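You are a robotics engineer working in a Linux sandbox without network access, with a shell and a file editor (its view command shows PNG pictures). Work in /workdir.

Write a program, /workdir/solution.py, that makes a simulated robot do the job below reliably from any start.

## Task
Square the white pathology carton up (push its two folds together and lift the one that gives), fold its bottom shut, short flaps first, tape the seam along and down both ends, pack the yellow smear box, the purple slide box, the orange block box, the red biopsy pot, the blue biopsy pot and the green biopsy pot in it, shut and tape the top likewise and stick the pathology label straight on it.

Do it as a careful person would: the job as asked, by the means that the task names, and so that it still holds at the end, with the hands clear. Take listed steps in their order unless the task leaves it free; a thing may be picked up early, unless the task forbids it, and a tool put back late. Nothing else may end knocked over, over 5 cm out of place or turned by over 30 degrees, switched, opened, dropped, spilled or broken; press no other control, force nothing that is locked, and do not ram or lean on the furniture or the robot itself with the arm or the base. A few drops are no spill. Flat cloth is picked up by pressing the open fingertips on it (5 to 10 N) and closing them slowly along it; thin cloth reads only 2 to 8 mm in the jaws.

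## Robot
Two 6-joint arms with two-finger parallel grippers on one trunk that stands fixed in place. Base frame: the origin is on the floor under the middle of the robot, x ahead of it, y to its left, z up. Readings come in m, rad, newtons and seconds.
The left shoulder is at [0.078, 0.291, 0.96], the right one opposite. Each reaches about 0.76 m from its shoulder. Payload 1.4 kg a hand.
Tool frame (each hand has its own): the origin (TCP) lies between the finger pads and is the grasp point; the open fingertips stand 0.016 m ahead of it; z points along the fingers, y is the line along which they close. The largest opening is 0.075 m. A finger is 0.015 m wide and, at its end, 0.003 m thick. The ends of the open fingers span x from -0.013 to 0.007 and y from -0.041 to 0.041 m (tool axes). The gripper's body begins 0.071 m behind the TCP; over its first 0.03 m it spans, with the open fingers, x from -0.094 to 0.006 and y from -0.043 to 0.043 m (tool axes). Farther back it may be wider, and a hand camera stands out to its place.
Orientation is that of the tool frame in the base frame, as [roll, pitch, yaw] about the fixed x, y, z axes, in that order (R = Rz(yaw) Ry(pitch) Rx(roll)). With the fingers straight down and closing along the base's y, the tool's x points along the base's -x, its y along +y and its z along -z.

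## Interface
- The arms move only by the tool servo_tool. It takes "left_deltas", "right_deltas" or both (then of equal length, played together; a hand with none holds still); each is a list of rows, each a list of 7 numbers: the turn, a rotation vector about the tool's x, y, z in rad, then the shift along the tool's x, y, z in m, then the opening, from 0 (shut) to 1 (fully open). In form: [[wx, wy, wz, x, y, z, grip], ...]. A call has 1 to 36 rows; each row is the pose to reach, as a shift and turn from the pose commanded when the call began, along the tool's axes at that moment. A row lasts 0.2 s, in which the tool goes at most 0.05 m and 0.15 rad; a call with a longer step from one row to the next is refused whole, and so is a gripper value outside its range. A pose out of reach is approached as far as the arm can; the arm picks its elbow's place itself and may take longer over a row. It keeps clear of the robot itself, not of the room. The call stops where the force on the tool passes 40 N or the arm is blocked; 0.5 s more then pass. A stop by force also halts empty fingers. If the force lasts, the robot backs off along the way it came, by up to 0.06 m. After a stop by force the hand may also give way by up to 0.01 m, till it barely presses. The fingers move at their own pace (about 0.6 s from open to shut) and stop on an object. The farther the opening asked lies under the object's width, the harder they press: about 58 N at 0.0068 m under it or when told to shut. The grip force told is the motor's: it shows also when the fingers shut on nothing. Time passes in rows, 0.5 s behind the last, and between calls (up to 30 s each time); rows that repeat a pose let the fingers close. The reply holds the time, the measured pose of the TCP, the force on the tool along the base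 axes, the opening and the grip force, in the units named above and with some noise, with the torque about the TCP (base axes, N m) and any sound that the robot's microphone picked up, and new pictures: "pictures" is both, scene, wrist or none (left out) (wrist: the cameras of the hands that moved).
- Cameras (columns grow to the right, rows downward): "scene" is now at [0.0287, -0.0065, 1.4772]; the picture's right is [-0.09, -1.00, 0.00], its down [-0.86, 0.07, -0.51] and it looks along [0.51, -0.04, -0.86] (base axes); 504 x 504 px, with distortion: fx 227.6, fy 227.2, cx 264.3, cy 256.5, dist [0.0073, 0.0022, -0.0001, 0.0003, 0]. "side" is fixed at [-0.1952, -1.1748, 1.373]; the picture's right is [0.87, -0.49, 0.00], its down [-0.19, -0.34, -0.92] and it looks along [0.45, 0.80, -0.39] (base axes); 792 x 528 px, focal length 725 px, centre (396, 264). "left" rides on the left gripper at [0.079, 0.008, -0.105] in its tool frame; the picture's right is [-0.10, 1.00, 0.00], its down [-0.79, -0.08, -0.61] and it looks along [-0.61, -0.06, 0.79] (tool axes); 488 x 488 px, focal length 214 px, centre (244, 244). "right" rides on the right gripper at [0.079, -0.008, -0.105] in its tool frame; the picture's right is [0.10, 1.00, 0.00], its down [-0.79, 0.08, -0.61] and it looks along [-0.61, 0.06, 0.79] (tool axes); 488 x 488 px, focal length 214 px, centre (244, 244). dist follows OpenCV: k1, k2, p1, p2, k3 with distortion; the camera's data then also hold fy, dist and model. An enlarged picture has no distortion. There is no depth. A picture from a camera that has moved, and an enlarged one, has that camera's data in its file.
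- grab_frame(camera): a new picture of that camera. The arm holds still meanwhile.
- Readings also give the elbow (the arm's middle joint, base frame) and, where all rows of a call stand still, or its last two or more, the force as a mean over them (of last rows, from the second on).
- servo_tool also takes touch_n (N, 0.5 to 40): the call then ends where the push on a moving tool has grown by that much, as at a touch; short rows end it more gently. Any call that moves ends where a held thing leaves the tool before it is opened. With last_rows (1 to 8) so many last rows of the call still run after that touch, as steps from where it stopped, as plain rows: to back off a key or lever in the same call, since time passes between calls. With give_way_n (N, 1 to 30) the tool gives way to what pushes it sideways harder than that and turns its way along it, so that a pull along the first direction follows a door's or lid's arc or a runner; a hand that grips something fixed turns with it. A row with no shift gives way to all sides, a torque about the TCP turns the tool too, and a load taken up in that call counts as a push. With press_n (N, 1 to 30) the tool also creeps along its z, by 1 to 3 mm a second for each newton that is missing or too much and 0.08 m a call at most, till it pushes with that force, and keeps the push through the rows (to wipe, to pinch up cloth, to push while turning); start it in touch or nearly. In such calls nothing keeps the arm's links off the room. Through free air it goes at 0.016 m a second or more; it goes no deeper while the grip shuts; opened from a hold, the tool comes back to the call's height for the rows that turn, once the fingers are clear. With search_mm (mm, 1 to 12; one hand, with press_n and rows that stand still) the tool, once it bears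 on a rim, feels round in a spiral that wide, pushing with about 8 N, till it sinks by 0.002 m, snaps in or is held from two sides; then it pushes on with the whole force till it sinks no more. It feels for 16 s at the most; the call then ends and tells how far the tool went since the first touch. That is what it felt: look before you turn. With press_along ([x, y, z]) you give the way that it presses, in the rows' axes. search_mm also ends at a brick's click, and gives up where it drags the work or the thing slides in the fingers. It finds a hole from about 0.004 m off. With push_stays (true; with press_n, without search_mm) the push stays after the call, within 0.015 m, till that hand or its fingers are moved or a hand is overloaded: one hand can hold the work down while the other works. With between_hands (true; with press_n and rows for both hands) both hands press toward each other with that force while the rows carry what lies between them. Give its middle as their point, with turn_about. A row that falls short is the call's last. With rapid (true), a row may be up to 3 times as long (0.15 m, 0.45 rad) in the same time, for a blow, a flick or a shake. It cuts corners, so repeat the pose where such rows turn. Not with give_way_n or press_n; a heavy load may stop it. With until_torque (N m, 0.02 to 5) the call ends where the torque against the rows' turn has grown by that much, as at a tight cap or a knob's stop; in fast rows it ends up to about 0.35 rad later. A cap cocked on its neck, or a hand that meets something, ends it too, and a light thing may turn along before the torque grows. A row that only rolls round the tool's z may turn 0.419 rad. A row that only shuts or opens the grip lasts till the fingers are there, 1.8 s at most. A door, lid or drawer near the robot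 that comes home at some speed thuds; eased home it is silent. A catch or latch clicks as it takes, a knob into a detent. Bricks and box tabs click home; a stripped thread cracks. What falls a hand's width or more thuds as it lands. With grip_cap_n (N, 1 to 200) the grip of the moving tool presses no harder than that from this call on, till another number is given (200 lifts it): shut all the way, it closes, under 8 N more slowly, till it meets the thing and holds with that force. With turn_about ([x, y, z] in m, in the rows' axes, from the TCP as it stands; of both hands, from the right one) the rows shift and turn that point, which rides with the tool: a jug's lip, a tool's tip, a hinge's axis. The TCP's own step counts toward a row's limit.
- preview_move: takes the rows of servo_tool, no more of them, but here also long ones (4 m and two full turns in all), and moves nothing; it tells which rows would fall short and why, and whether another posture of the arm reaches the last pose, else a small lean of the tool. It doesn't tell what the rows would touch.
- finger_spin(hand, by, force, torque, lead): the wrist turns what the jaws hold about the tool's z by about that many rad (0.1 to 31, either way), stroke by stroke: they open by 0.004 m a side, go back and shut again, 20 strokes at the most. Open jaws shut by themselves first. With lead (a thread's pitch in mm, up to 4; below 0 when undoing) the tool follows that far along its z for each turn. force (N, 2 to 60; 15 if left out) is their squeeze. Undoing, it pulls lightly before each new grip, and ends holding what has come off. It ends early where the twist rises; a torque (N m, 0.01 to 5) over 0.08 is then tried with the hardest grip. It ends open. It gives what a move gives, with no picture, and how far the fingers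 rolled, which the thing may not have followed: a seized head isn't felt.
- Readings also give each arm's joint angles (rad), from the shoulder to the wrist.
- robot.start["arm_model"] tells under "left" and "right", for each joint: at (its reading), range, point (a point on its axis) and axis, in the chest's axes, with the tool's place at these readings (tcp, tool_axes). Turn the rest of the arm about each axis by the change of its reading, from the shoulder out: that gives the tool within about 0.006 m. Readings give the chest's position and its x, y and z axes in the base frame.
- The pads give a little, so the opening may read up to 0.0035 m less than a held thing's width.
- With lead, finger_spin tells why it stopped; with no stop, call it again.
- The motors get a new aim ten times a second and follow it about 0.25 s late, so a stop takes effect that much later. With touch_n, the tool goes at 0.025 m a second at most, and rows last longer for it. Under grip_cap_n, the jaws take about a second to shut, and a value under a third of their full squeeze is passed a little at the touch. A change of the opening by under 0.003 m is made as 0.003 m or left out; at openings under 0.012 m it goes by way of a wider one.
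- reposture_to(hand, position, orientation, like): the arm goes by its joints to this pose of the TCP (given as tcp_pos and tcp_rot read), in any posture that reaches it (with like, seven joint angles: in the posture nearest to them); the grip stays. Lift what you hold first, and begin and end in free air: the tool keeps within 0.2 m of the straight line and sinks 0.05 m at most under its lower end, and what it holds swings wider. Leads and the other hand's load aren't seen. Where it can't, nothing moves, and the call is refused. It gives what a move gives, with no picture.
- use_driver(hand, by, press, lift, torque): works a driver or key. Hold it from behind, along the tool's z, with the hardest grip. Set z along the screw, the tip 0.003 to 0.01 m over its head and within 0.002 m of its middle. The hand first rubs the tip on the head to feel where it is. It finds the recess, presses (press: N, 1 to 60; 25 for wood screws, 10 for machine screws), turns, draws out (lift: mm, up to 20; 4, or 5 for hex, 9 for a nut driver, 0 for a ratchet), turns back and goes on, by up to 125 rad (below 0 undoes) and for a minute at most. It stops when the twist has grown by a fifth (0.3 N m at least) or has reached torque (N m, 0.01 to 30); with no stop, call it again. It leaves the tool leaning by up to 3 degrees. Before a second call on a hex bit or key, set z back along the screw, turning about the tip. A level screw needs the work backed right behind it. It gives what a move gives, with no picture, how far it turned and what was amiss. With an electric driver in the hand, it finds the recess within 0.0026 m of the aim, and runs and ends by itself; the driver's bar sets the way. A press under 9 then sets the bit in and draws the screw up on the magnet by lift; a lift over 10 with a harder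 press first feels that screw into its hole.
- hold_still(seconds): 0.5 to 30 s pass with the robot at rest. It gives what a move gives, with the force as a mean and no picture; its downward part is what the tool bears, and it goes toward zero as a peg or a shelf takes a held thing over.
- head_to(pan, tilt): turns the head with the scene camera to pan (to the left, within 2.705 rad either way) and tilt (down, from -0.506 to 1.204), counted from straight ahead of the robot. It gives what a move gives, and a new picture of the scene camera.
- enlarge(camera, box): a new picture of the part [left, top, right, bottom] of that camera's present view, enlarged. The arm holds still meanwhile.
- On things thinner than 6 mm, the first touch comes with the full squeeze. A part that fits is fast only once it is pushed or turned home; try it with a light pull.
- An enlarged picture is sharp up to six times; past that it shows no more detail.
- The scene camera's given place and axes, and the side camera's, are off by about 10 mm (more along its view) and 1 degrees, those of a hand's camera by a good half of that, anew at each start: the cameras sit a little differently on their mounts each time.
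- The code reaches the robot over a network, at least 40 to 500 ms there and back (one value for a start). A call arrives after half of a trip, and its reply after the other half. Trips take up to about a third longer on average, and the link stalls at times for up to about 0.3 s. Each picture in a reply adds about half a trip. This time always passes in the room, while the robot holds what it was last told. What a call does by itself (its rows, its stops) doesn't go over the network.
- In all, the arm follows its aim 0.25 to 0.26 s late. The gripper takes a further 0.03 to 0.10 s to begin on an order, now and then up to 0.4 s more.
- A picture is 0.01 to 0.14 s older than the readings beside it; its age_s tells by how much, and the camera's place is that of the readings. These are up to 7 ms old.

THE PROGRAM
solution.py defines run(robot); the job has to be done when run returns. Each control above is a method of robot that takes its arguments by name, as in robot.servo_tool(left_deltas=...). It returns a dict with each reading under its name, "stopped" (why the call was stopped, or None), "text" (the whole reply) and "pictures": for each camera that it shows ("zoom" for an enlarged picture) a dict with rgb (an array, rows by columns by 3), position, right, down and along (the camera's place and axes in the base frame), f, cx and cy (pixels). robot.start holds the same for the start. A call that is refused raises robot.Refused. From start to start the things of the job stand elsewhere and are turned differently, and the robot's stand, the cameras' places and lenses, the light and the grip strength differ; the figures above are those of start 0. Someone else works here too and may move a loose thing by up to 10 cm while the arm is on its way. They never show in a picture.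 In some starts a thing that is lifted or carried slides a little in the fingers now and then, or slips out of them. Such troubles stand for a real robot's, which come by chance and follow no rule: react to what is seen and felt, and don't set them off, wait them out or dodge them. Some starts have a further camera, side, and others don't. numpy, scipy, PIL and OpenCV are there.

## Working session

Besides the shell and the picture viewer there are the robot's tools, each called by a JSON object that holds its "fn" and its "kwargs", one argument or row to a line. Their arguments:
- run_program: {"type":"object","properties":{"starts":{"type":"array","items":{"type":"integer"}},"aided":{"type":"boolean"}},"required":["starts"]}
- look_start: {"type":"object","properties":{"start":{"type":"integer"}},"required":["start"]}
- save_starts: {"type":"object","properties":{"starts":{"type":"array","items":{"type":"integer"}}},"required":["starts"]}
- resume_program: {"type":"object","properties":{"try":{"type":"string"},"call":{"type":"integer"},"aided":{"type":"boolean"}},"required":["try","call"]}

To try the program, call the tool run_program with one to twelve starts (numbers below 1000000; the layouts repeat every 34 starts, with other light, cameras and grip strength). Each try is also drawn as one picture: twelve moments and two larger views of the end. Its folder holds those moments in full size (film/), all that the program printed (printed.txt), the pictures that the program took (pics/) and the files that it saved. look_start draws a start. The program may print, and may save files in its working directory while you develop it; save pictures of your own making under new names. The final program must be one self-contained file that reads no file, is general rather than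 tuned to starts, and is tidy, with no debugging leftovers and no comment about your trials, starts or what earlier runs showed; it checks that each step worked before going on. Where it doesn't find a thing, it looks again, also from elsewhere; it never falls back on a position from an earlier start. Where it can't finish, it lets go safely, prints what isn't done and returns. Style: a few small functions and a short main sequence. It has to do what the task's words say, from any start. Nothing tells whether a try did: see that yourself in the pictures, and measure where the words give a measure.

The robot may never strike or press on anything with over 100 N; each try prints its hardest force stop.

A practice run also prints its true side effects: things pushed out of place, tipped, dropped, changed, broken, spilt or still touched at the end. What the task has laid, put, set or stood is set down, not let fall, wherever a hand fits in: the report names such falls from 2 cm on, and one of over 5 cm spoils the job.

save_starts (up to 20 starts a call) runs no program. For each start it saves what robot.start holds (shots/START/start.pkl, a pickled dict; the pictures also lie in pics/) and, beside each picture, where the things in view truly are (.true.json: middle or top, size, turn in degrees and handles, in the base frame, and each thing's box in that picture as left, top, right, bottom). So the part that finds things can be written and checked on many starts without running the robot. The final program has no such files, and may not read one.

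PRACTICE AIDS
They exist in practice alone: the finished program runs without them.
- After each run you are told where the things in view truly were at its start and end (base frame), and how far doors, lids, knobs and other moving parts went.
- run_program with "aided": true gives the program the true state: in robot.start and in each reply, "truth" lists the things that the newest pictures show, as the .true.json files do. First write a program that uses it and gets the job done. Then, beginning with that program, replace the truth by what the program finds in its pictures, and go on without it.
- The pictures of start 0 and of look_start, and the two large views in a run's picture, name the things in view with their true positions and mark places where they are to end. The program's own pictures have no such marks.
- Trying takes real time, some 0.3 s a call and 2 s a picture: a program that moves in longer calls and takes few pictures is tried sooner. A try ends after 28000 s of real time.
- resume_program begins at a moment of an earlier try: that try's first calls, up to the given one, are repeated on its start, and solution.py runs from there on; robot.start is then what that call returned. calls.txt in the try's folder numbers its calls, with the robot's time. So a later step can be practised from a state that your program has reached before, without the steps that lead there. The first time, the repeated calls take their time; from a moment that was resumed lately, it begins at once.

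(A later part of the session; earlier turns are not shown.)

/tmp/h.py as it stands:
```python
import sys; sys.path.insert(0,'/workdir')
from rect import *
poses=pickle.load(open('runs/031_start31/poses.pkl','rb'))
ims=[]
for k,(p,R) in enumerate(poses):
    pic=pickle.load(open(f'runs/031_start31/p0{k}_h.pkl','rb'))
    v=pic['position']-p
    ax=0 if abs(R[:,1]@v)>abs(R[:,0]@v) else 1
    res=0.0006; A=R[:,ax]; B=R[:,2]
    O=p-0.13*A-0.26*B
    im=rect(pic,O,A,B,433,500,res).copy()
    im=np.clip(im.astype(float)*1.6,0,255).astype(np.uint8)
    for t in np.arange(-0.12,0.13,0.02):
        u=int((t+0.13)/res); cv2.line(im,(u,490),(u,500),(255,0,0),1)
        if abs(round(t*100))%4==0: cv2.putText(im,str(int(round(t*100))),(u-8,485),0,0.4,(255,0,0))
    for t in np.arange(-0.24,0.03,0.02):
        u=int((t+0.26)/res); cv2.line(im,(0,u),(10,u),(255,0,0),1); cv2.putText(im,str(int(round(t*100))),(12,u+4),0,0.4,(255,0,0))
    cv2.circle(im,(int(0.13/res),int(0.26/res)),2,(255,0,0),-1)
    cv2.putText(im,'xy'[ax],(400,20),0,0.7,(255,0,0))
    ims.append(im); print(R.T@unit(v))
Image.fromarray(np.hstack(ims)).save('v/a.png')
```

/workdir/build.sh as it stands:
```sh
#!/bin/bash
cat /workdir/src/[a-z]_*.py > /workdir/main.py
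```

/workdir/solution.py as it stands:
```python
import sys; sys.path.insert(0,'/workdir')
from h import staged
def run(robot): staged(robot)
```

```bash
cd /workdir; cat src/a_motion.py
```

```text
"""Squares a flat carton up, shuts and tapes its bottom, packs it, shuts and tapes its top and labels it."""
import copy

import cv2
import numpy as np
from scipy.optimize import least_squares
from scipy.spatial.transform import Rotation

HANDS = ('left', 'right')
ENDS = (('left', 1), ('right', -1))
TABLE = 0.74
Z = np.array([0., 0., 1.])
NO_PUSH = np.zeros(3)


class Trouble(Exception):
    """A step did not work."""


# ---------------------------------------------------------------- geometry

def sind(a):
    return np.sin(np.radians(a))


def cosd(a):
    return np.cos(np.radians(a))


def unit(v):
    return np.asarray(v, float) / np.linalg.norm(v)


def bearing(v):
    return np.degrees(np.arctan2(v[1], v[0]))


def wrap(a, period=360):
    return (a + period / 2) % period - period / 2


def turn(v):
    return Rotation.from_rotvec(v).as_matrix()


def turn_of(R):
    return Rotation.from_matrix(R).as_rotvec()


def yawed(a):
    return turn(np.radians(a) * Z)


def frame(z, x):
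    z = unit(z)
    x = unit(x - z * (x @ z))
    return np.column_stack([x, np.cross(z, x), z])


def lean(ahead, side, pitch, tilt=0):
    """Tool frame that points down, pitched toward ahead and tilted toward side, with its camera behind."""
    return frame(sind(pitch) * ahead + cosd(pitch) * (sind(tilt) * side - cosd(tilt) * Z), -ahead)


def beads(*segments):
    """Spheres (x, y, z, radius) along segments (start, end, radius)."""
    rows = [np.r_[p, r] for a, b, r in segments
            for p in np.linspace(a, b, 2 + int(np.linalg.norm(np.subtract(b, a)) / max(r, 0.012)))]
    return np.array(rows).reshape(-1, 4)


def distance(points, block):
    """Signed distance of points from a block (centre, axes, half sizes)."""
    centre, axes, half = block
    d = np.abs((points - centre) @ axes) - half
    return np.linalg.norm(np.maximum(d, 0), axis=-1) + np.minimum(d.max(-1), 0)


# ---------------------------------------------------------------- arms

class Chain:
    """Kinematics of one arm."""
    USED = [0, 1, 3, 4, 5, 6]

    def __init__(self, start, name):
        model, chest = start['arm_model'][name], np.array(start['chest position'])
        self.zero = np.array(model['at'])[self.USED]
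        self.low, self.high = np.array(model['range'])[self.USED].T
        self.points = np.array(model['point'])[self.USED] + chest
        self.axes = np.array([unit(a) for a in np.array(model['axis'])[self.USED]])
        self.cross = np.array([np.cross(np.eye(3), a) for a in self.axes])
        self.tcp = np.array(model['tcp']) + chest
        self.tool = Rotation.from_matrix(np.array(model['tool_axes']).T).as_matrix()

    def links(self, q):
        """Tool place and frame, joint places and joint axes, for one posture or many."""
        d = (np.asarray(q) - self.zero)[..., None, None]
        turns = np.eye(3) + np.sin(d) * self.cross + (1 - np.cos(d)) * (self.cross @ self.cross)
        R, t = np.broadcast_to(np.eye(3), d.shape[:-3] + (3, 3)), 0
        points, axes = [], []
        for k, (p, a) in enumerate(zip(self.points, self.axes)):
            points.append(R @ p + t)
            axes.append(R @ a)
            R = R @ turns[..., k, :, :]
            t = points[-1] - R @ p
        return R @ self.tcp + t, R @ self.tool, np.stack(points, -2), np.stack(axes, -2)

    def pose(self, q):
        return self.links(q)[:2]

    def jacobian(self, q):
        p, _, points, axes = self.links(q)
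        return np.vstack([np.cross(axes, p - points).T, axes.T])

    def near(self, p, R, q, rounds=40):
        """The posture next to q that comes nearest to the pose, and by how much it misses."""
        for _ in range(rounds):
            p0, R0, points, axes = self.links(q)
            miss = np.r_[p - p0, 0.2 * turn_of(R @ R0.T)]
            if np.linalg.norm(miss) < 1e-5:
                break
            J = np.vstack([np.cross(axes, p0 - points).T, 0.2 * axes.T])
            step = J.T @ np.linalg.solve(J @ J.T + 1e-4 * np.eye(6), miss)
            q = np.clip(q + step * min(1, 0.4 / np.abs(step).max()), self.low, self.high)
        return q, np.linalg.norm(miss)

    def solve(self, p, R):
        """A posture for the pose, or None."""
        facing = np.radians(bearing(p - R @ [0.044, 0, 0.15] - self.points[0])) * self.axes[0][2]
        for roll in (0, -1.6, 1.6):
            q, miss = self.near(p, R, np.array([facing, 0.4, 1.4, 0.6, 1.57, roll]), 25)
            if miss < 5e-4:
                return q

    def slack(self, q):
        return np.minimum(q - self.low, self.high - q).min()


class Arm:
    """One arm: where its tip is wanted, how hard it is to push, and the command that makes the soft joints do so.
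    told is the arm as its readings and commands have it; chain is the arm with its joints' offsets allowed for."""
    STIFFNESS = np.array([80., 80., 80., 10., 10., 10.])
    FRICTION = np.array([0.005, 0.015, 0.016, 0.02, 0.019, 0.017])
    PALM = beads(*[((x, -0.028, -0.086), (x, 0.028, -0.086), 0.017) for x in (-0.079, -0.044, -0.009)],
                 ((-0.044, 0, -0.125), (-0.044, 0, -0.17), 0.036),
                 ((0.085, 0, -0.108), (0.085, 0, -0.108), 0.022), ((0.085, 0, -0.108), (-0.01, 0, -0.14), 0.008))
    FINGER = beads(((0.004, 0.001, 0.014), (0.002, 0.007, -0.015), 0.003), ((0.002, 0.007, -0.015), (-0.004, 0.015, -0.06), 0.009),
                   ((-0.011, 0.001, 0.014), (-0.036, 0.005, -0.017), 0.003), ((-0.036, 0.005, -0.017), (-0.083, 0.008, -0.056), 0.006),
                   ((-0.02, 0.015, -0.035), (-0.055, 0.015, -0.058), 0.01))

    def __init__(self, name, start):
        self.name = name
        self.told, self.chain = Chain(start, name), Chain(start, name)
        self.grip = 1.0
        self.tip = np.zeros(3)
        self.drop()
        self.read(start)
        self.restart()

    def read(self, reply):
        self.reading = np.array(reply[self.name + '_tcp_pos']), Rotation.from_euler('xyz', reply[self.name + '_tcp_rot']).as_matrix()
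        self.q = self.told.near(*self.reading, np.array(reply[self.name + '_joint angles'])[Chain.USED], 5)[0]
        self.pos, self.rot = self.chain.pose(self.q)
        self.width = reply[self.name + '_gripper_width']

    def restart(self):
        self.p, self.R, self.sent = self.pos, self.rot, self.reading
        self.wanted = self.asked = self.q
        self.push, self.way, self.bend = NO_PUSH, np.zeros(6), np.zeros(6)

    def correct(self, offsets):
        self.chain.zero = self.told.zero - offsets
        (self.pos, self.rot), (self.p, self.R) = self.chain.pose(self.q), self.chain.pose(self.wanted)

    def take(self, weight, centre, shape):
        self.weight, self.centre, self.cargo = weight, np.asarray(centre, float), shape

    def drop(self):
        self.take(0.0, NO_PUSH, beads())

    @property
    def at(self):
        return self.pos + self.rot @ self.tip

    @property
    def goal(self):
        return self.p + self.R @ self.tip

    def error(self):
        return np.linalg.norm(self.at - self.goal) + 0.1 * np.linalg.norm(turn_of(self.rot @ self.R.T))

    def posture(self, p, R):
        return self.chain.solve(p - R @ self.tip, R)

    def command(self):
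        self.asked = np.clip(self.wanted + self.way * self.FRICTION + self.bend, self.chain.low + 0.01, self.chain.high - 0.01)
        return (*self.told.pose(self.asked), self.grip)

    def aim(self, q, grip, push):
        self.way = np.where(np.abs(q - self.wanted) > 3e-4, np.sign(q - self.wanted), self.way)
        self.p, self.R = self.chain.pose(q)
        self.wanted, self.grip, self.push = q, grip, push
        lift = self.weight * Z
        twist = np.cross(self.R @ self.centre, lift) + np.cross(self.R @ self.tip, push)
        self.bend = self.chain.jacobian(q).T @ np.r_[push + lift, twist] / self.STIFFNESS
        return self.command()

    def reach(self, p, R, grip, push):
        q, miss = self.chain.near(p - R @ self.tip, R, self.wanted)
        if miss > 0.006:
            raise Trouble(f'the {self.name} hand cannot reach {np.round(p, 3)}')
        return self.aim(q, grip, push)

    def learn(self, normal=None):
        """Put what is left of the error down to the command; in touch with a face, take the face's place as felt."""
        if normal is not None:
            self.p = self.p + normal * ((self.at - self.goal) @ normal)
            self.wanted = self.chain.near(self.p, self.R, self.wanted)[0]
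        error = self.wanted - self.q
        self.sent = self.told.pose(self.asked - error)
        self.way = np.where(np.abs(error) > 0.15 * self.FRICTION, np.sign(error), self.way)
        return self.command()

    def body(self, q, grip=None):
        """Centres and radii of spheres that cover the hand, its load and the arm; the upper arm's come last."""
        p, R, points, _ = self.chain.links(q)
        finger = self.FINGER + [0, 0.0375 * (self.grip if grip is None else grip), 0, 0]
        hand = np.vstack([finger, finger * [1, -1, 1, 1], self.PALM, self.cargo])
        centres, radii = [p[..., None, :] + hand[:, :3] @ np.swapaxes(R, -1, -2)], [hand[:, 3]]
        for k, count, radius in ((3, 3, 0.046), (2, 7, 0.042), (1, 6, 0.04)):
            t = np.linspace(0, 1, count)[:, None]
            centres.append(points[..., k + 1, None, :] * (1 - t) + points[..., k, None, :] * t)
            radii.append(np.full(count, radius))
        return np.concatenate(centres, -2), np.concatenate(radii)


class Bot:
    """Both arms, and the things that their free moves go round."""

    def __init__(self, robot):
        self.robot, self.last = robot, robot.start
        self.arm = {h: Arm(h, robot.start) for h in HANDS}
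        level = np.eye(3)
        self.things = {'table': ([0.7, 0, TABLE - 0.1], level, [0.53, 1.2, 0.1]),
                       'platform': ([0.0426, 0, 0.819], level, [0.1216, 0.4354, 0.035]),
                       'mast': ([-0.02, 0, 1.2], level, [0.07, 0.07, 0.4]), 'head': ([0, 0, 1.5], level, [0.13, 0.13, 0.13])}

    def call(self, name, **arguments):
        reply = getattr(self.robot, name)(**arguments)
        if 'left_tcp_pos' in reply:
            self.last = reply
            for arm in self.arm.values():
                arm.read(reply)
        return reply

    def heard(self, sound):
        return any(line.startswith('heard') and sound in line for line in self.last['text'].split('\n'))

    def play(self, rows, **options):
        """Send rows of commanded poses (p, R, grip), in as many calls as they need."""
        done, total = 0, max(map(len, rows.values()))
        while done < total:
            deltas = {}
            for h, poses in rows.items():
                p0, R0 = self.arm[h].sent
                deltas[h] = np.array([[*turn_of(R0.T @ R), *(R0.T @ (p - p0)), g] for p, R, g in poses[done:done + 36]])
            n = min(1 + np.argmax(np.r_[np.linalg.norm(d[:-1, :3], axis=1) > 1.8, True]) for d in deltas.values())
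            reply = self.call('servo_tool', rapid=True, **{h + '_deltas': d[:n].tolist() for h, d in deltas.items()}, **options)
            done += n
            for h in rows:
                self.arm[h].sent = rows[h][done - 1][:2]
            if reply['stopped']:
                return self.after_stop(rows)
        return True

    def after_stop(self, moved):
        """A stop makes both hands' commands their measured poses; a hand that was only holding takes up its push again."""
        for h, arm in self.arm.items():
            arm.sent = arm.reading
            if h in moved or not arm.push.any():
                arm.restart()
        for h, arm in self.arm.items():
            if arm.push.any():
                push, arm.push = arm.push, NO_PUSH
                self.go(h, push=push)
        return False

    def move(self, paths, speed=0.15, spin=0.6, rest=1, **options):
        """paths: hand -> waypoints (p, R, grip, push), None or left out for unchanged, passed in step by the hands."""
        rows = {h: [] for h in paths}
        for k in range(max(map(len, paths.values()))):
            legs, n = {}, 1
            for h, way in paths.items():
                arm = self.arm[h]
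                now = (arm.goal, arm.R, arm.grip, arm.push)
                p, R, grip, push = [a if b is None else b for a, b in zip(now, (*way[min(k, len(way) - 1)], None, None, None))]
                legs[h] = now, p - now[0], turn_of(arm.R.T @ R), grip, push - arm.push
                n = max(n, *(np.linalg.norm(legs[h][i]) / most for i, most in ((1, 0.2 * speed), (2, 0.2 * spin), (4, 2))))
            n = int(np.ceil(n - 1e-6))
            for h, (now, shift, twist, grip, more) in legs.items():
                rows[h] += [self.arm[h].reach(now[0] + shift * t, now[1] @ turn(twist * t), grip, now[3] + more * t)
                            for t in np.arange(1, n + 1) / n]
        return self.play({h: r + r[-1:] * rest for h, r in rows.items()}, **options)

    def go(self, h, p=None, R=None, grip=None, push=None, **options):
        return self.move({h: [(p, R, grip, push)]}, **options)

    def both(self, steps, **options):
        return self.move({h: [step[h] for step in steps] for h in steps[0]}, **options)

    def use(self, tip):
        for arm in self.arm.values():
            arm.tip = tip

    def settle(self, *hands, within=0.002, tries=2):
        for _ in range(tries):
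            off = [h for h in hands or HANDS if self.arm[h].error() > within]
            if any(self.arm[h].error() > 0.07 for h in off):
                raise Trouble('a hand is held up')
            if off:
                self.play({h: [self.arm[h].learn()] * 2 for h in off})

    def track(self, steps, speed=0.05, within=0.004, most=8):
        """Pass the steps one by one; what a tip falls short by is added to its push, up to most newtons."""
        extra = {h: NO_PUSH for h in steps[0]}
        for step in steps:
            for _ in range(3):
                self.move({h: [(p, R, g, push + extra[h])] for h, (p, R, g, push) in step.items()}, speed=speed, rest=0)
                short = {h: self.arm[h].goal - self.arm[h].at for h in step}
                for h in step:
                    more = extra[h] + 180 * short[h]
                    extra[h] = more * most / max(np.linalg.norm(more), most)
                if max(map(np.linalg.norm, short.values())) < within:
                    break

    def clearance(self, h, q, grip=None, but=()):
        """The least gap between an arm in these postures and the things, the other arm and its own shoulder."""
        arm, other = self.arm[h], self.arm[HANDS[h == 'left']]
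        centres, radii = arm.body(q, grip)
        gaps = [(distance(centres, block) - radii)[..., :-6].min(-1) for name, block in self.things.items() if name not in but]
        for mine, places, sizes in ((slice(None), *other.body(other.wanted)),
                                    (slice(-16), arm.chain.points[1] - np.outer([0, 0.05, 0.1], Z), 0.035)):
            squares = (centres[..., mine, :] ** 2).sum(-1)[..., None] + (places ** 2).sum(-1) - 2 * centres[..., mine, :] @ places.T
            gaps.append((np.sqrt(np.abs(squares)) - radii[mine, None] - sizes).min((-1, -2)) - 0.015)
        return np.min(gaps, axis=0)

    def route(self, h, goal, grip, but):
        """Postures from the present one to the goal, by way of two others where the straight way is not clear."""
        arm, chance = self.arm[h], np.random.default_rng(0)
        ends = np.array([arm.wanted, goal])
        room = self.clearance(h, ends, grip, but)

        def judged(middle):
            corners = np.vstack([ends[0], middle, ends[1]])
            way = np.vstack([np.linspace(a, b, 2 + int(np.abs(b - a).max() / 0.04))[1:] for a, b in zip(corners, corners[1:])])
            wanted = np.min([np.abs(way - q).max(1) * 0.06 + r - 0.004 for q, r in zip(ends, room)], axis=0).clip(None, 0.03)
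            lack = (wanted - self.clearance(h, way, grip, but)).clip(0)
            cost = 80 * np.linalg.norm(lack) + np.linalg.norm(np.diff(corners, axis=0), axis=1).sum()
            return cost, (lack / np.maximum(wanted, 0.006)).max(), middle, way

        def raised(up, back):
            return np.array([arm.chain.near(p + up * Z - back * R[:, 2], R, q, 8)[0] for q, p, R in zip(ends, *arm.chain.pose(ends))])

        best = judged(np.linspace(*ends, 4)[1:3])
        if best[1] > 0.1:
            best = min([best] + [judged(raised(up, back)) for up in (0, 0.04, 0.08, 0.14) for back in (0, 0.05)], key=lambda way: way[0])
        for k in range(500):
            if best[1] < 0.1 + k / 1000:
                return best[3]
            trial = best[2] + chance.normal(0, chance.choice([0.04, 0.1, 0.25]), 6) * chance.choice([[1, 0], [0, 1], [1, 1]])[:, None]
            best = min(best, judged(np.clip(trial, arm.chain.low + 0.08, arm.chain.high - 0.08)), key=lambda way: way[0])
        raise Trouble(f'the {h} hand finds no free way')

    def travel(self, h, p, R, grip=None, speed=0.35, but=()):
        """Move a hand's tip through free air to a pose."""
        arm = self.arm[h]
        grip = arm.grip if grip is None else grip
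        goal = arm.posture(p, R)
        if goal is None:
            raise Trouble(f'the {h} hand cannot reach {np.round(p, 3)}')
        self.settle(h, within=0.014)
        way = np.vstack([arm.wanted, self.route(h, goal, max(grip, arm.grip), but)])
        places, frames = arm.chain.pose(way)
        twists = Rotation.from_matrix(frames[1:] @ frames[:-1].transpose(0, 2, 1)).magnitude()
        lengths = np.max([np.linalg.norm(np.diff(places, axis=0), axis=1), 0.28 * twists, 0.28 * np.abs(np.diff(way, axis=0)).max(1)], axis=0)
        along = np.r_[0, np.cumsum(lengths + 1e-6)]
        n = 2 + int(1.3 * along[-1] / (0.2 * speed))
        t = np.arange(1, n + 1) / n
        marks = along[-1] * (0.5 * t + 0.25 * (1 - np.cos(np.pi * t)))
        rows = [arm.aim(q, grip, NO_PUSH) for q in np.column_stack([np.interp(marks, along, joint) for joint in way.T])]
        if not self.play({h: rows + rows[-1:]}):
            raise Trouble(f'the {h} hand was stopped on its way')

    def park(self, *hands):
        """Put hands aside, out of the head camera's view of the table; if none are named, those that are free."""
        for h, side in ENDS:
            arm, out = self.arm[h], yawed(55 * side)
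            place = np.array([0.25, 0.57 * side, 1.0])
            if (h in hands or not (hands or arm.weight or arm.push.any())) and np.linalg.norm(arm.p - place) > 0.01:
                R = lean(out[:, 0], out[:, 1], 15)
                self.travel(h, place + R @ arm.tip, R)
```

{"fn": "resume_program", "kwargs": {
  "try": "runs/092_start31",
  "call": 435,
  "aided": true
}}

```text
start 31: the program ran to its end; ended at 878 s after 51 calls; force stops 0; side effects: lab slides is still touched; lab carton right top is still touched; picture: runs/095_start31/film.png
truly, at the start (base frame, m): white pathology carton middle [0.418, -0.034, 0.742], turned -77.0 degrees; yellow smear box middle [0.347, 0.215, 0.755], turned 24.0 degrees; white pathology carton inside top [0.375, -0.044, 0.818], turned -77.0 degrees; purple slide box middle [0.283, 0.373, 0.759], turned 25.0 degrees; orange block box middle [0.315, 0.294, 0.761], turned 18.0 degrees; red biopsy pot middle [0.371, 0.408, 0.765], turned 22.0 degrees; blue biopsy pot middle [0.403, 0.33, 0.765], turned 22.0 degrees; green biopsy pot middle [0.435, 0.251, 0.765], turned 22.0 degrees; pathology label middle [0.34, -0.571, 0.815], turned -72.0 degrees; specimen tray middle [0.352, 0.309, 0.746], turned 22.0 degrees; white pathology carton left bottom flap middle [0.328, -0.019, 0.748], turned to 0.0 degrees (shut 90.0, open 0.0); white pathology carton front bottom flap middle [0.332, -0.054, 0.742], turned to 0.0 degrees (shut 90.0, open 0.0); white pathology carton left wall middle [0.41, 0.0, 0.748], turned to 2.0 degrees (shut 90.0, open 0.0); white pathology carton back bottom flap middle [0.366, -0.2, 0.751], turned to 0.0 degrees (shut 90.0, open 0.0); white pathology carton back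 wall middle [0.453, -0.18, 0.751], turned to 178.0 degrees (shut 90.0, open 0.0); white pathology carton left top flap middle [0.493, 0.02, 0.748], turned to 0.0 degrees (shut 90.0, open 0.0)
truly, at the end (base frame, m): white pathology carton middle [0.493, 0.044, 0.792], turned -70.0 degrees; yellow smear box middle [0.451, 0.037, 0.757], turned -72.0 degrees; purple slide box middle [0.448, -0.046, 0.789], turned -66.0 degrees; orange block box middle [0.315, 0.294, 0.761], turned 18.0 degrees; red biopsy pot middle [0.371, 0.408, 0.765], turned 22.0 degrees; blue biopsy pot middle [0.403, 0.33, 0.765], turned 22.0 degrees; green biopsy pot middle [0.435, 0.251, 0.765], turned 22.0 degrees; pathology label middle [0.34, -0.571, 0.815], turned -72.0 degrees; white pathology carton right wall middle [0.46, -0.089, 0.792], turned to 88.8 degrees (shut 90.0, open 0.0); white pathology carton right top flap middle [0.463, -0.095, 0.877], turned to -10.5 degrees (shut 90.0, open 0.0); white pathology carton right bottom flap middle [0.446, -0.053, 0.746], turned to 89.9 degrees (shut 90.0, open 0.0); white pathology carton front top flap middle [0.493, 0.044, 0.881], turned to -0.4 degrees (shut 90.0, open 0.0); white pathology carton back top flap middle [0.35, -0.012, 0.881], turned to 0.9 degrees (shut 90.0, open 0.0); white pathology carton back wall middle [0.35, -0.012, 0.792], turned to 91.2 degrees (shut 90.0, open 0.0); white pathology carton front bottom flap middle [0.457, 0.031, 0.742], turned to 90.2 degrees (shut 90.0, open 0.0); white pathology carton back bottom flap middle [0.385, 0.001, 0.742], turned to 90.2 degrees (shut 90.0, open 0.0)
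truly, parts that move: white pathology carton left bottom flap turns from 90 (shut) to 0 (open) degrees: 0 at the start, 0 to 89.9 on the way, 89.9 at the end; white pathology carton front bottom flap turns from 90 (shut) to 0 (open) degrees: 0 at the start, 0 to 90.2 on the way, 90.2 at the end; white pathology carton left wall turns from 90 (shut) to 0 (open) degrees: 2 at the start, 2 to 88.8 on the way, 88.8 at the end; white pathology carton back bottom flap turns from 90 (shut) to 0 (open) degrees: 0 at the start, 0 to 90.2 on the way, 90.2 at the end; white pathology carton back wall turns from 90 (shut) to 0 (open) degrees: 178 at the start, 91.2 to 178 on the way, 91.2 at the end; white pathology carton left top flap turns from 90 (shut) to 0 (open) degrees: 0 at the start, 0 to 0 on the way, 0 at the end; disinfectant spray trigger turns from 0 (shut) to 22 (open) degrees: -0 at the start, -0 to -0 on the way, -0 at the end; white pathology carton front top flap turns from 90 (shut) to 0 (open) degrees: -0.4 at the start, -0.4 to -0.4 on the way, -0.4 at the end
   fit 0 close 1.00/93 [341 219 24 -7] 
   1 gripped r[2 0 -7]   fit 3 close 0.88/453 [426 17 20 2] 
   4 low l[-2 2 1]   5 packed l[0 -2 -16]   yellow[35 3 10]t3
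   fit 6 close 1.00/90 [274 375 24 -8] 
   7 gripped l[-2 -3 -1]   fit 9 close 0.89/462 [425 16 20 1] 
FAIL pack pack:1510 put_item:1488 settle:319 a hand is held up call 486
```

```bash
cd /workdir; cat src/e_pack.py; cat runs/095_start31/printed.txt; ls runs/095_start31; tail -20 runs/095_start31/calls.txt | cut -c1-200
```

```text
# ---------------------------------------------------------------- the contents

PAD = np.array([-0.005, 0, 0.004])
# For each thing: its place in the carton (u, v), the hand's pitch and tilt there, and how far ahead of its middle it is held.
BERTHS = {'yellow smear box': (0.034, -0.025, 11, 13, 0.029), 'purple slide box': (-0.034, -0.025, 11, -13, 0.029),
          'orange block box': (0.032, -0.074, 38, 13, 0), 'red biopsy pot': (-0.033, -0.072, 37, -12, 0),
          'blue biopsy pot': (0.033, -0.071, 36, 12, 0), 'green biopsy pot': (-0.033, -0.071, 36, -12, 0)}


def item_grasp(bot, item, name):
    """The left hand's pose on a thing, with room round the hand and as near as can be to the pitch that it will have in the carton."""
    arm, (length, width, _), (*_, pitch, _, ahead) = bot.arm['left'], ITEMS[name][1], BERTHS[name]
    found = []
    for angle, more in grid(np.arange(0, 360, 20 if length == width else 180), [-20, -10, 0, 10, 20]):
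        way = Pose(item.top, angle + item.angle * (length > width), item.top[2])
        p, R = way.at(ahead, 0, -0.004), lean(way.U, way.V, pitch + more)
        postures = [arm.posture(p + up * Z, R) for up in (0, 0.06)]
        if all(q is not None for q in postures):
            room = bot.clearance('left', np.array(postures), (width + 0.022) / 0.075, (name, 'table')).min()
            found.append((abs(more) / 2000 - min(room, 0.015) - 0.05 * min(0.3, *map(arm.chain.slack, postures)), p, R))
    if not found:
        raise Trouble(f'the {name} is out of reach')
    return min(found, key=lambda grasp: grasp[0])[1:]


def holds(arm, width):
    return abs(arm.width - width) < 0.006


def take_item(bot, scene, name):
    arm, size = bot.arm['left'], ITEMS[name][1]

    def over(item):
        p, R = item_grasp(bot, item, name)
        return {'left': (p + 0.05 * Z, R, (size[1] + 0.022) / 0.075)}

    arm.tip = PAD
    item = approach(bot, lambda: scene.find_item(name), over,
                    lambda: scene.close_up('left', lambda values: item_wire(values, size), scene.items[name]), scene.items[name])
    bot.go('left', arm.goal - 0.05 * Z, speed=0.06)
    bot.settle('left')
    bot.go('left', grip=0, rest=7, grip_cap_n=10)
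    dev('peek', 'gripped', arm.at, 0.3)
    corners = item.spread(grid(*[[0.012 - s / 2, s / 2 - 0.012] for s in size[:2]], [0.012 - size[2]]))
    arm.take(0.4, NO_PUSH, np.column_stack([(corners - arm.p) @ arm.R, [0.013] * 4]))
    del bot.things[name]
    if not (holds(arm, size[1]) and bot.go('left', arm.goal + 0.06 * Z) and holds(arm, size[1])):
        raise Trouble(f'the {name} is not in the hand')


def put_item(bot, scene, name):
    """Lower the held thing down the middle of the carton, lean it toward its place and set it down."""
    arm, (_, width, height), (u, v, pitch, tilt, _) = bot.arm['left'], ITEMS[name][1], BERTHS[name]
    low = (height - 0.004) * cosd(tilt) + width / 2 * sind(abs(tilt))

    def way_down(box):
        steps = [(0, -0.065, 0.24, 38, 0), (0, -0.065, 0.15, 38, 0), (0, min(v, -0.055), 0.09, max(pitch, 30), 0),
                 (0.6 * u, min(v, -0.034), low + 0.025, max(pitch, 16), 0.7 * tilt), (u, v, low, pitch, tilt)]
        return [(box.at(u, v, z - 0.096), lean(-box.V, box.U, pitch, tilt), None) for u, v, z, pitch, tilt in steps]

    way = way_down(approach(bot, scene.find_box, lambda box: {'left': way_down(box)[0]}, lambda: scene.box_close_up('left')))
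    for part in (way[1:3], way[3:4]):
        bot.move({'left': part}, speed=0.08, spin=0.4)
        bot.settle('left', within=0.003, tries=1)
    bot.move({'left': way[4:]}, speed=0.04, spin=0.3)
    dev('peek', 'low', arm.at, 0.3, 'left')
    if not holds(arm, width):
        raise Trouble(f'the {name} has slipped out of the hand')
    arm.drop()
    bot.go('left', grip=(width + 0.009) / 0.075, rest=4, grip_cap_n=200)
    bot.move({'left': [(arm.goal - 0.02 * arm.R[:, 2],), way[2], *way[1::-1]]}, speed=0.1)
    dev('peek', 'packed', arm.at, 0.3, 'left')
    dev('items')


def pack(bot, scene):
    """The hand reaches the middle and one end of the carton's floor, so the carton is turned half round for the last two things."""
    for name in ITEMS:
        if name == 'blue biopsy pot':
            shift_box(bot, scene, FOLDING.moved(0.02, 0, 0, 85))
            scene.expect_box(scene.box.moved(0, 0, 0, -180))
            shift_box(bot, scene, FOLDING.moved(0, 0, 0, -8), 'right')
            bot.park('right')
            dev('turned')
        take_item(bot, scene, name)
        put_item(bot, scene, name)
    bot.park()
   fit 0 close 1.00/93 [341 219 24 -7] 
   1 gripped r[2 0 -7]   fit 3 close 0.88/453 [426 17 20 2] 
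   4 low l[-2 2 1]   5 packed l[0 -2 -16]   yellow[35 3 10]t3
   fit 6 close 1.00/90 [274 375 24 -8] 
   7 gripped l[-2 -3 -1]   fit 9 close 0.89/462 [425 16 20 1] 
FAIL pack pack:1510 put_item:1488 settle:319 a hand is held up call 486
calls.txt
film
film.png
p000_fit_close.pkl
p000_fit_close.png
p001_gripped.pkl
p001_gripped.png
p002_fit_carton2.pkl
p002_fit_carton2.png
p003_fit_close.pkl
p003_fit_close.png
p004_low.pkl
p004_low.png
p005_packed.pkl
p005_packed.png
p006_fit_close.pkl
p006_fit_close.png
p007_gripped.pkl
p007_gripped.png
p008_fit_carton2.pkl
p008_fit_carton2.png
p009_fit_close.pkl
p009_fit_close.png
pics
printed.txt
solution.py
467 846.8 s servo_tool
468 848.2 s servo_tool
469 849.3 s servo_tool
470 851.3 s servo_tool
471 852.5 s servo_tool
472 853.6 s servo_tool
473 857.7 s servo_tool
474 857.9 s enlarge
475 859.6 s servo_tool
476 860.9 s head_to
477 861.3 s enlarge
478 865.8 s servo_tool
479 866.0 s grab_frame
480 868.4 s servo_tool
481 869.5 s servo_tool
482 870.7 s servo_tool
483 871.9 s servo_tool
484 874.9 s servo_tool
485 876.1 s servo_tool
486 877.9 s servo_tool
```

View /workdir/runs/095_start31/film.png

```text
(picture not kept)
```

```bash
cd /workdir; cat h.py; cat go.sh; ls runs/095_start31/pics | tail; ls runs/095_start31/film
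```

```text
"""dev harness"""
import os, sys, pickle, json, time, traceback
from PIL import Image
import main as m
from main import *
np.set_printoptions(precision=3, suppress=True, linewidth=200)
def ii(v): return '[' + ' '.join(str(int(round(x))) for x in np.ravel(v)) + ']'
def short(n): return n.replace('white pathology carton', 'C')
def conf(): return json.load(open('/workdir/conf.json'))
G = {}
def line():
    f = sys._getframe(2)
    while f.f_code.co_name in ('go', 'both', 'track', 'move', 'travel', 'approach', 'park'): f = f.f_back
    return f'{f.f_code.co_name[:8]}:{f.f_lineno}'
class DevBot(Bot):
    def __init__(self, robot):
        self.n = 0; self.T = {}; self.fresh = []; self.stage = ''; self.worst = {}; self.pn = 0
        Bot.__init__(self, robot); self.upd(robot.start); self.side = robot.start['pictures'].get('side')
    @property
    def fake(self): return isinstance(self.robot, Fake)
    def upd(self, r):
        if r.get('pictures') and r.get('truth') is not None:
            self.fresh = [short(t['name']) for t in r['truth']]
            for t in r['truth']: self.T[short(t['name'])] = t
    def call(self, name, **kw):
        reply = Bot.call(self, name, **kw); self.n += 1; self.upd(reply)
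        odd = [l for l in reply.get('text', '').split('\n') if l and not l.startswith(('time', 'left_', 'right_', 'chest', 'head', 'left joints', 'right joints', 'heard', 'stops so far'))]
        if odd and name not in ('enlarge', 'grab_frame', 'head_to'): print('   NOTE', self.n, self.stage, str(odd)[:200])
        if self.heard('thud') or self.heard('crack'): print('   SOUND', self.n, self.stage, self.sounds())
        return reply
    def move(self, paths, **kw):
        ok = Bot.move(self, paths, **kw)
        if self.fake:
            for h in paths:
                but = [k for k in self.things if k in ('carton', 'table', *G.get('skip', ()))] + (['gun', 'handle'] if line().startswith(('take_gun', 'lay_gun')) else list(ITEMS) if line().startswith('take_ite') else [])
                g = float(self.clearance(h, self.arm[h].wanted, but=but)); s = self.arm[h].chain.slack(self.arm[h].wanted)
                if os.environ.get('GAPS'): print(line(), h[0], round(g, 3), round(s, 2), end=' | ')
                for key, val in ((h[0] + 'gap', g), (h[0] + 'slack', s)):
                    if val < self.worst.get(key, (9,))[0]: self.worst[key] = (round(float(val), 3), line())
        return ok
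    def route(self, h, goal, grip, but):
        a = self.arm[h]; w = Bot.route(self, h, goal, grip, but); extra = np.linalg.norm(np.diff(np.vstack([a.wanted, w]), axis=0), axis=1).sum() - np.linalg.norm(goal - a.wanted)
        if extra > max(0.8, self.worst.get('detour', (0,))[0]): self.worst['detour'] = (round(float(extra), 1), line())
        return w
    def sounds(self): return ' '.join(l[7:] for l in self.last['text'].split('\n') if l.startswith('heard'))
    def angles(self):
        T = self.T; return ' '.join(f"{''.join(w[0] for w in k.split()[1:])}={T[k]['now']:.0f}" for k in sorted(self.fresh) if 'now' in T[k] and k.startswith('C '))
    def save(self, name, rgb, **data):
        Image.fromarray(rgb).save(f'p{self.pn:03d}_{name}.png')
        if data: pickle.dump(dict(data, truth={k: self.T[k] for k in self.fresh}, q={h: (a.q, a.width) for h, a in self.arm.items()}, stage=self.stage), open(f'p{self.pn:03d}_{name}.pkl', 'wb'))
        self.pn += 1
def peek(name, P, size=0.5, cam='side'):
    bot, scene = G['bot'], G['scene']; P = np.array(P, float)
    if cam in HANDS: pic = bot.call('grab_frame', camera=cam)['pictures'][cam]
    elif cam == 'side' and bot.side:
        v = View(bot.side, np.zeros(6)); u, w = v.project(P); H, W = v.rgb.shape[:2]; h = min(size / 2 / v.pixel_size(P), W / 2 - 1); hv = h * H / W
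        u = np.clip(u, h, W - h); w = np.clip(w, hv, H - hv); pic = bot.call('enlarge', camera=cam, box=[int(u - h), int(w - hv), int(u + h), int(w + hv)])['pictures']['zoom']
    else: pic = scene.look(P, size).picture
    bot.save(name, pic['rgb'], pic=pic, mount=scene.mounts, gains=scene.gains, box=scene.box)
def draw(view, out, col=(255, 0, 255)):
    img = np.ascontiguousarray(view.rgb.clip(0, 255).astype(np.uint8)); i, s, n = view.marks(*out)
    for u, v in view.project(between(out[0], i, s)): cv2.circle(img, (int(u + .5), int(v + .5)), 1, col, -1)
    return img
def dev(tag, *x):
    bot, scene = G['bot'], G['scene']; talk = bot.stage in conf()['talk']
    if tag == 'rest' and (talk or bot.fake): bot.worst['rest'] = (ii(x[0] * [100, 100, 1]), round(float(x[1]), 3))
    if bot.fake: return
    if tag == 'fit':
        name, view, wire, values, seen, found = x; share = found.sum() / (seen.sum() + 1e-9)
        if name != 'carton': bot.save('fit_' + name.split()[0], draw(view, wire(values)), pic=view.picture, blind=view.blind, mount=scene.mounts, gains=scene.gains, values=values, box=scene.box, flaps=getattr(scene, 'flaps', None))
        if name != 'carton' and (talk and name != 'carton2' or share < 0.7): print('   fit', bot.pn - 1, name[:8], f'{share:.2f}/{seen.sum():.0f}', ii(values * (np.r_[1000, 1000, np.ones(len(values) - 2)] if name not in ('held', 'close') else 1000 if name == 'held' else [1000, 1000, 1, 1000])), bot.angles() if name == 'carton2' else '')
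        return
    if tag == 'hand':
        h, shots, shift, values, share = x; print(f'[{h[0]} {share:.2f}', ii(shift * 1000), ii(np.degrees(values) * 10), end='] ')
        if talk: bot.save('hand', np.vstack([np.hstack([draw(v, flat_wire(scene.box.values))[:330] for v, q in shots[k:k + 4]]) for k in (0, 4)]))
        return
    if not talk or tag == 'rest': return
    if tag == 'roll': print(ii(x[0] @ scene.box.axes * 1000) + bot.sounds()[:4], end=''); return
    if tag == 'say': print('  ', *[v if isinstance(v, str) else np.round(v, 3) for v in x]); return
    snd = bot.sounds(); offs = [h[0] + ii((a.at - a.goal) * 1000) for h, a in bot.arm.items() if a.push.any() or a.weight or a.error() > 0.004]
    if tag == 'items':
        print('  ', *[k.split()[0] + ii((np.array(bot.T[k]['centre']) - scene.box.top) @ scene.box.axes * 1000 + [0, 0, 96]) + f"t{bot.T[k].get('tilt', 0):.0f}" for k in ITEMS if k in bot.fresh and k not in bot.things]); return
    if tag == 'roller':
        a = bot.arm['right']; peek(tag, a.at + 0.08 * Z, 0.42, 'scene'); g = bot.T.get('red tape gun')
        if 'red tape gun' in bot.fresh:
            H, C = np.array(g['handles'][0]), np.array(g['centre']); mid, lie = G['hold']; R = a.rot @ lie; H0 = a.pos + a.rot @ mid; dH, dC = H - H0, C - H0 - R @ [0.0937, 0.016, 0]
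            print('   true-model H, C, roller', *[ii(d @ scene.box.axes * 1000) for d in (dH, dC, dH + (dC - dH) * 2.5)])
        return
    if tag == 'peek': peek(*x); print('  ', bot.pn - 1, x[0], *offs[:1], end=''); return
    else: peek(tag, scene.box.top, 0.55)
    t = bot.T.get('C', {}); print('  ', bot.pn - 1, tag, *[np.round(v, 3) for v in x], snd, bot.angles(), *((t['centre'], t['yaw'], t['tilt']) if 'C' in bot.fresh else ()), *offs)
m.dev = dev
class DevScene(Scene):
    def sight_gun(self, *a): G['hold'] = Scene.sight_gun(self, *a); return G['hold']
    def view(self, picture, *a):
        v = Scene.view(self, picture, *a); v.picture = picture; return v
class FakeScene(Scene):
    def calibrate(self): pass
    def calibrate_hand(self, h):
        for p, R in self.lookouts(h, self.box): self.bot.travel(h, p, R, 1)
        self.bot.park()
    def survey(self):
        D = pickle.load(open(f'/workdir/fake/{self.layout}.pkl', 'rb')); self.free, self.inside = D['free'], D['inside']
        self.expect_box(D['box']); self.home = self.expect_gun(D['gun']); self.expect_label(D['label'])
        for k, p in D['items'].items(): self.expect_item(k, p)
    def find_flat(self): return self.box
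    def find_box(self, *a): return self.box
    def close_up(self, h, wire, pose): return pose
    def find_gun(self, hand=None): return self.gun
    def sight_gun(self, place, axes): lie = axes.T @ turn([0, 0.06, 0]); return -place * lie[:, 0], lie
    def find_label(self): return self.label
    def find_item(self, name, hand=None): return self.items[name]
class Fake:
    def __init__(self, start): self.start = start; self.bot = None
    def __getattr__(self, name):
        def f(**kw):
            r = dict(self.bot.last, stopped=None, truth=None, text='', pictures={})
            if name == 'servo_tool':
                for h in HANDS:
                    st = np.diff(np.vstack([np.zeros(7), kw.get(h + '_deltas', [[0] * 7])]), axis=0)
                    if np.linalg.norm(st[:, 3:6], axis=1).max() > 0.15 or np.linalg.norm(st[:, :3], axis=1).max() > 0.45: print('STEP too long', h, self.bot.stage)
            for h, a in self.bot.arm.items():
                p, R = a.told.pose(a.wanted); r[h + '_tcp_pos'] = p; r[h + '_tcp_rot'] = Rotation.from_matrix(R).as_euler('xyz'); r[h + '_joint angles'] = np.insert(a.wanted, 2, 0); r[h + '_gripper_width'] = 0.075 * a.grip
            return r
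        return f
def staged(robot, layout=None, quiet=False):
    C = conf(); steps = list(m.STEPS); names = [n for n, f in steps]; fake = isinstance(robot, Fake); log = []
    if C.get('only'): steps = [(n, getattr(m, n, None) or dict(steps)[n]) for n in C['only']]
    if C['from'] and not quiet:
        run, stage = C['from'].split(); bot, scene = pickle.load(open(f'/workdir/{run}/ck_{stage}.pkl', 'rb')); bot.robot = robot; bot.pn = 0
        if not C.get('only'): steps = steps[names.index(stage) + 1:]
        if fake: scene.__class__ = FakeScene
    else:
        bot = DevBot(robot); scene = (FakeScene if fake else DevScene)(bot); scene.layout = layout
    if fake: robot.bot = bot
    G.update(bot=bot, scene=scene)
    if fake: m.holds = lambda *a: True
    for name, f in steps:
        bot.stage = name; bot.worst = {}; t = time.time()
        try: f(bot, scene)
        except Trouble as e:
            tb = [x for x in traceback.extract_tb(e.__traceback__) if x.name not in ('staged', '<lambda>', 'go', 'both', 'move', 'travel', 'reach', 'route', '<listcomp>')]
            msg = f"FAIL {name} {' '.join(f'{x.name[:8]}:{x.lineno}' for x in tb)} {e}"
            if quiet: return log + [msg]
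            print(msg, 'call', bot.n); break
        if not fake: bot.robot = None; pickle.dump((bot, scene), open(f'ck_{name}.pkl', 'wb')); bot.robot = robot
        if quiet: log += [f'{name} {k}{v}' for k, v in bot.worst.items() if k == 'detour' and v[0] > 1.5 or k == 'rest' and v[1] < 0.015 or k[1:] == 'gap' and v[0] < float(os.environ.get('G', -0.003)) or k[1:] == 'slack' and v[0] < float(os.environ.get('S', 0.01))]
        elif fake: print('==', name, *[f'{k}={v[0]}@{v[1]}' for k, v in bot.worst.items()], f'{time.time() - t:.1f}s')
        else: print(f'== {name} {bot.n}', end=' ' if name not in C['talk'] else '\n')
        if name == C['until']: break
    return log
def dry(n, quiet=True):
    import h
    return h.staged(h.Fake(pickle.load(open(f'/workdir/shots/{n}/start.pkl', 'rb'))), n, quiet)
if __name__ == '__main__':
    if sys.argv[1:] == ['all']:
        with multiprocessing.Pool(os.cpu_count()) as pool:
            for n, log in enumerate(pool.map(dry, range(34))):
                if log: print(n, *[l.replace("'", '') for l in log], sep=' | ')
    else: dry(int(sys.argv[1]) if len(sys.argv) > 1 else 31, False)
#!/bin/bash
# go.sh "runs/N stage"|"" until "talk,stages" [start|all]: build, configure the dev stub, dry run; ONLY=a,b picks the steps
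cd /workdir; ./build.sh; export OMP_NUM_THREADS=1 OPENBLAS_NUM_THREADS=1
printf "import sys; sys.path.insert(0,'/workdir')\nfrom h import staged\ndef run(robot): staged(robot)\n" > solution.py
python - "$1" "$2" "$3" "$ONLY" <<'Q'
import sys,json; json.dump({'from':sys.argv[1],'until':sys.argv[2],'talk':sys.argv[3].split(','),'only':[s for s in sys.argv[4].split(',') if s]},open('/workdir/conf.json','w'))
Q
[ "$4" = none ] || python h.py $4 2>&1 | tail -${TAIL:-36} | cut -c1-${CUT:-220}
527_left.json
527_left.png
536_zoom.json
536_zoom.png
538_scene.json
538_scene.png
539_zoom.json
539_zoom.png
541_left.json
541_left.png
00_790s.png
01_790s.png
02_813s.png
03_813s.png
04_813s.png
05_858s.png
06_858s.png
07_861s.png
08_861s.png
09_861s.png
10_878s.png
11_878s.png
```

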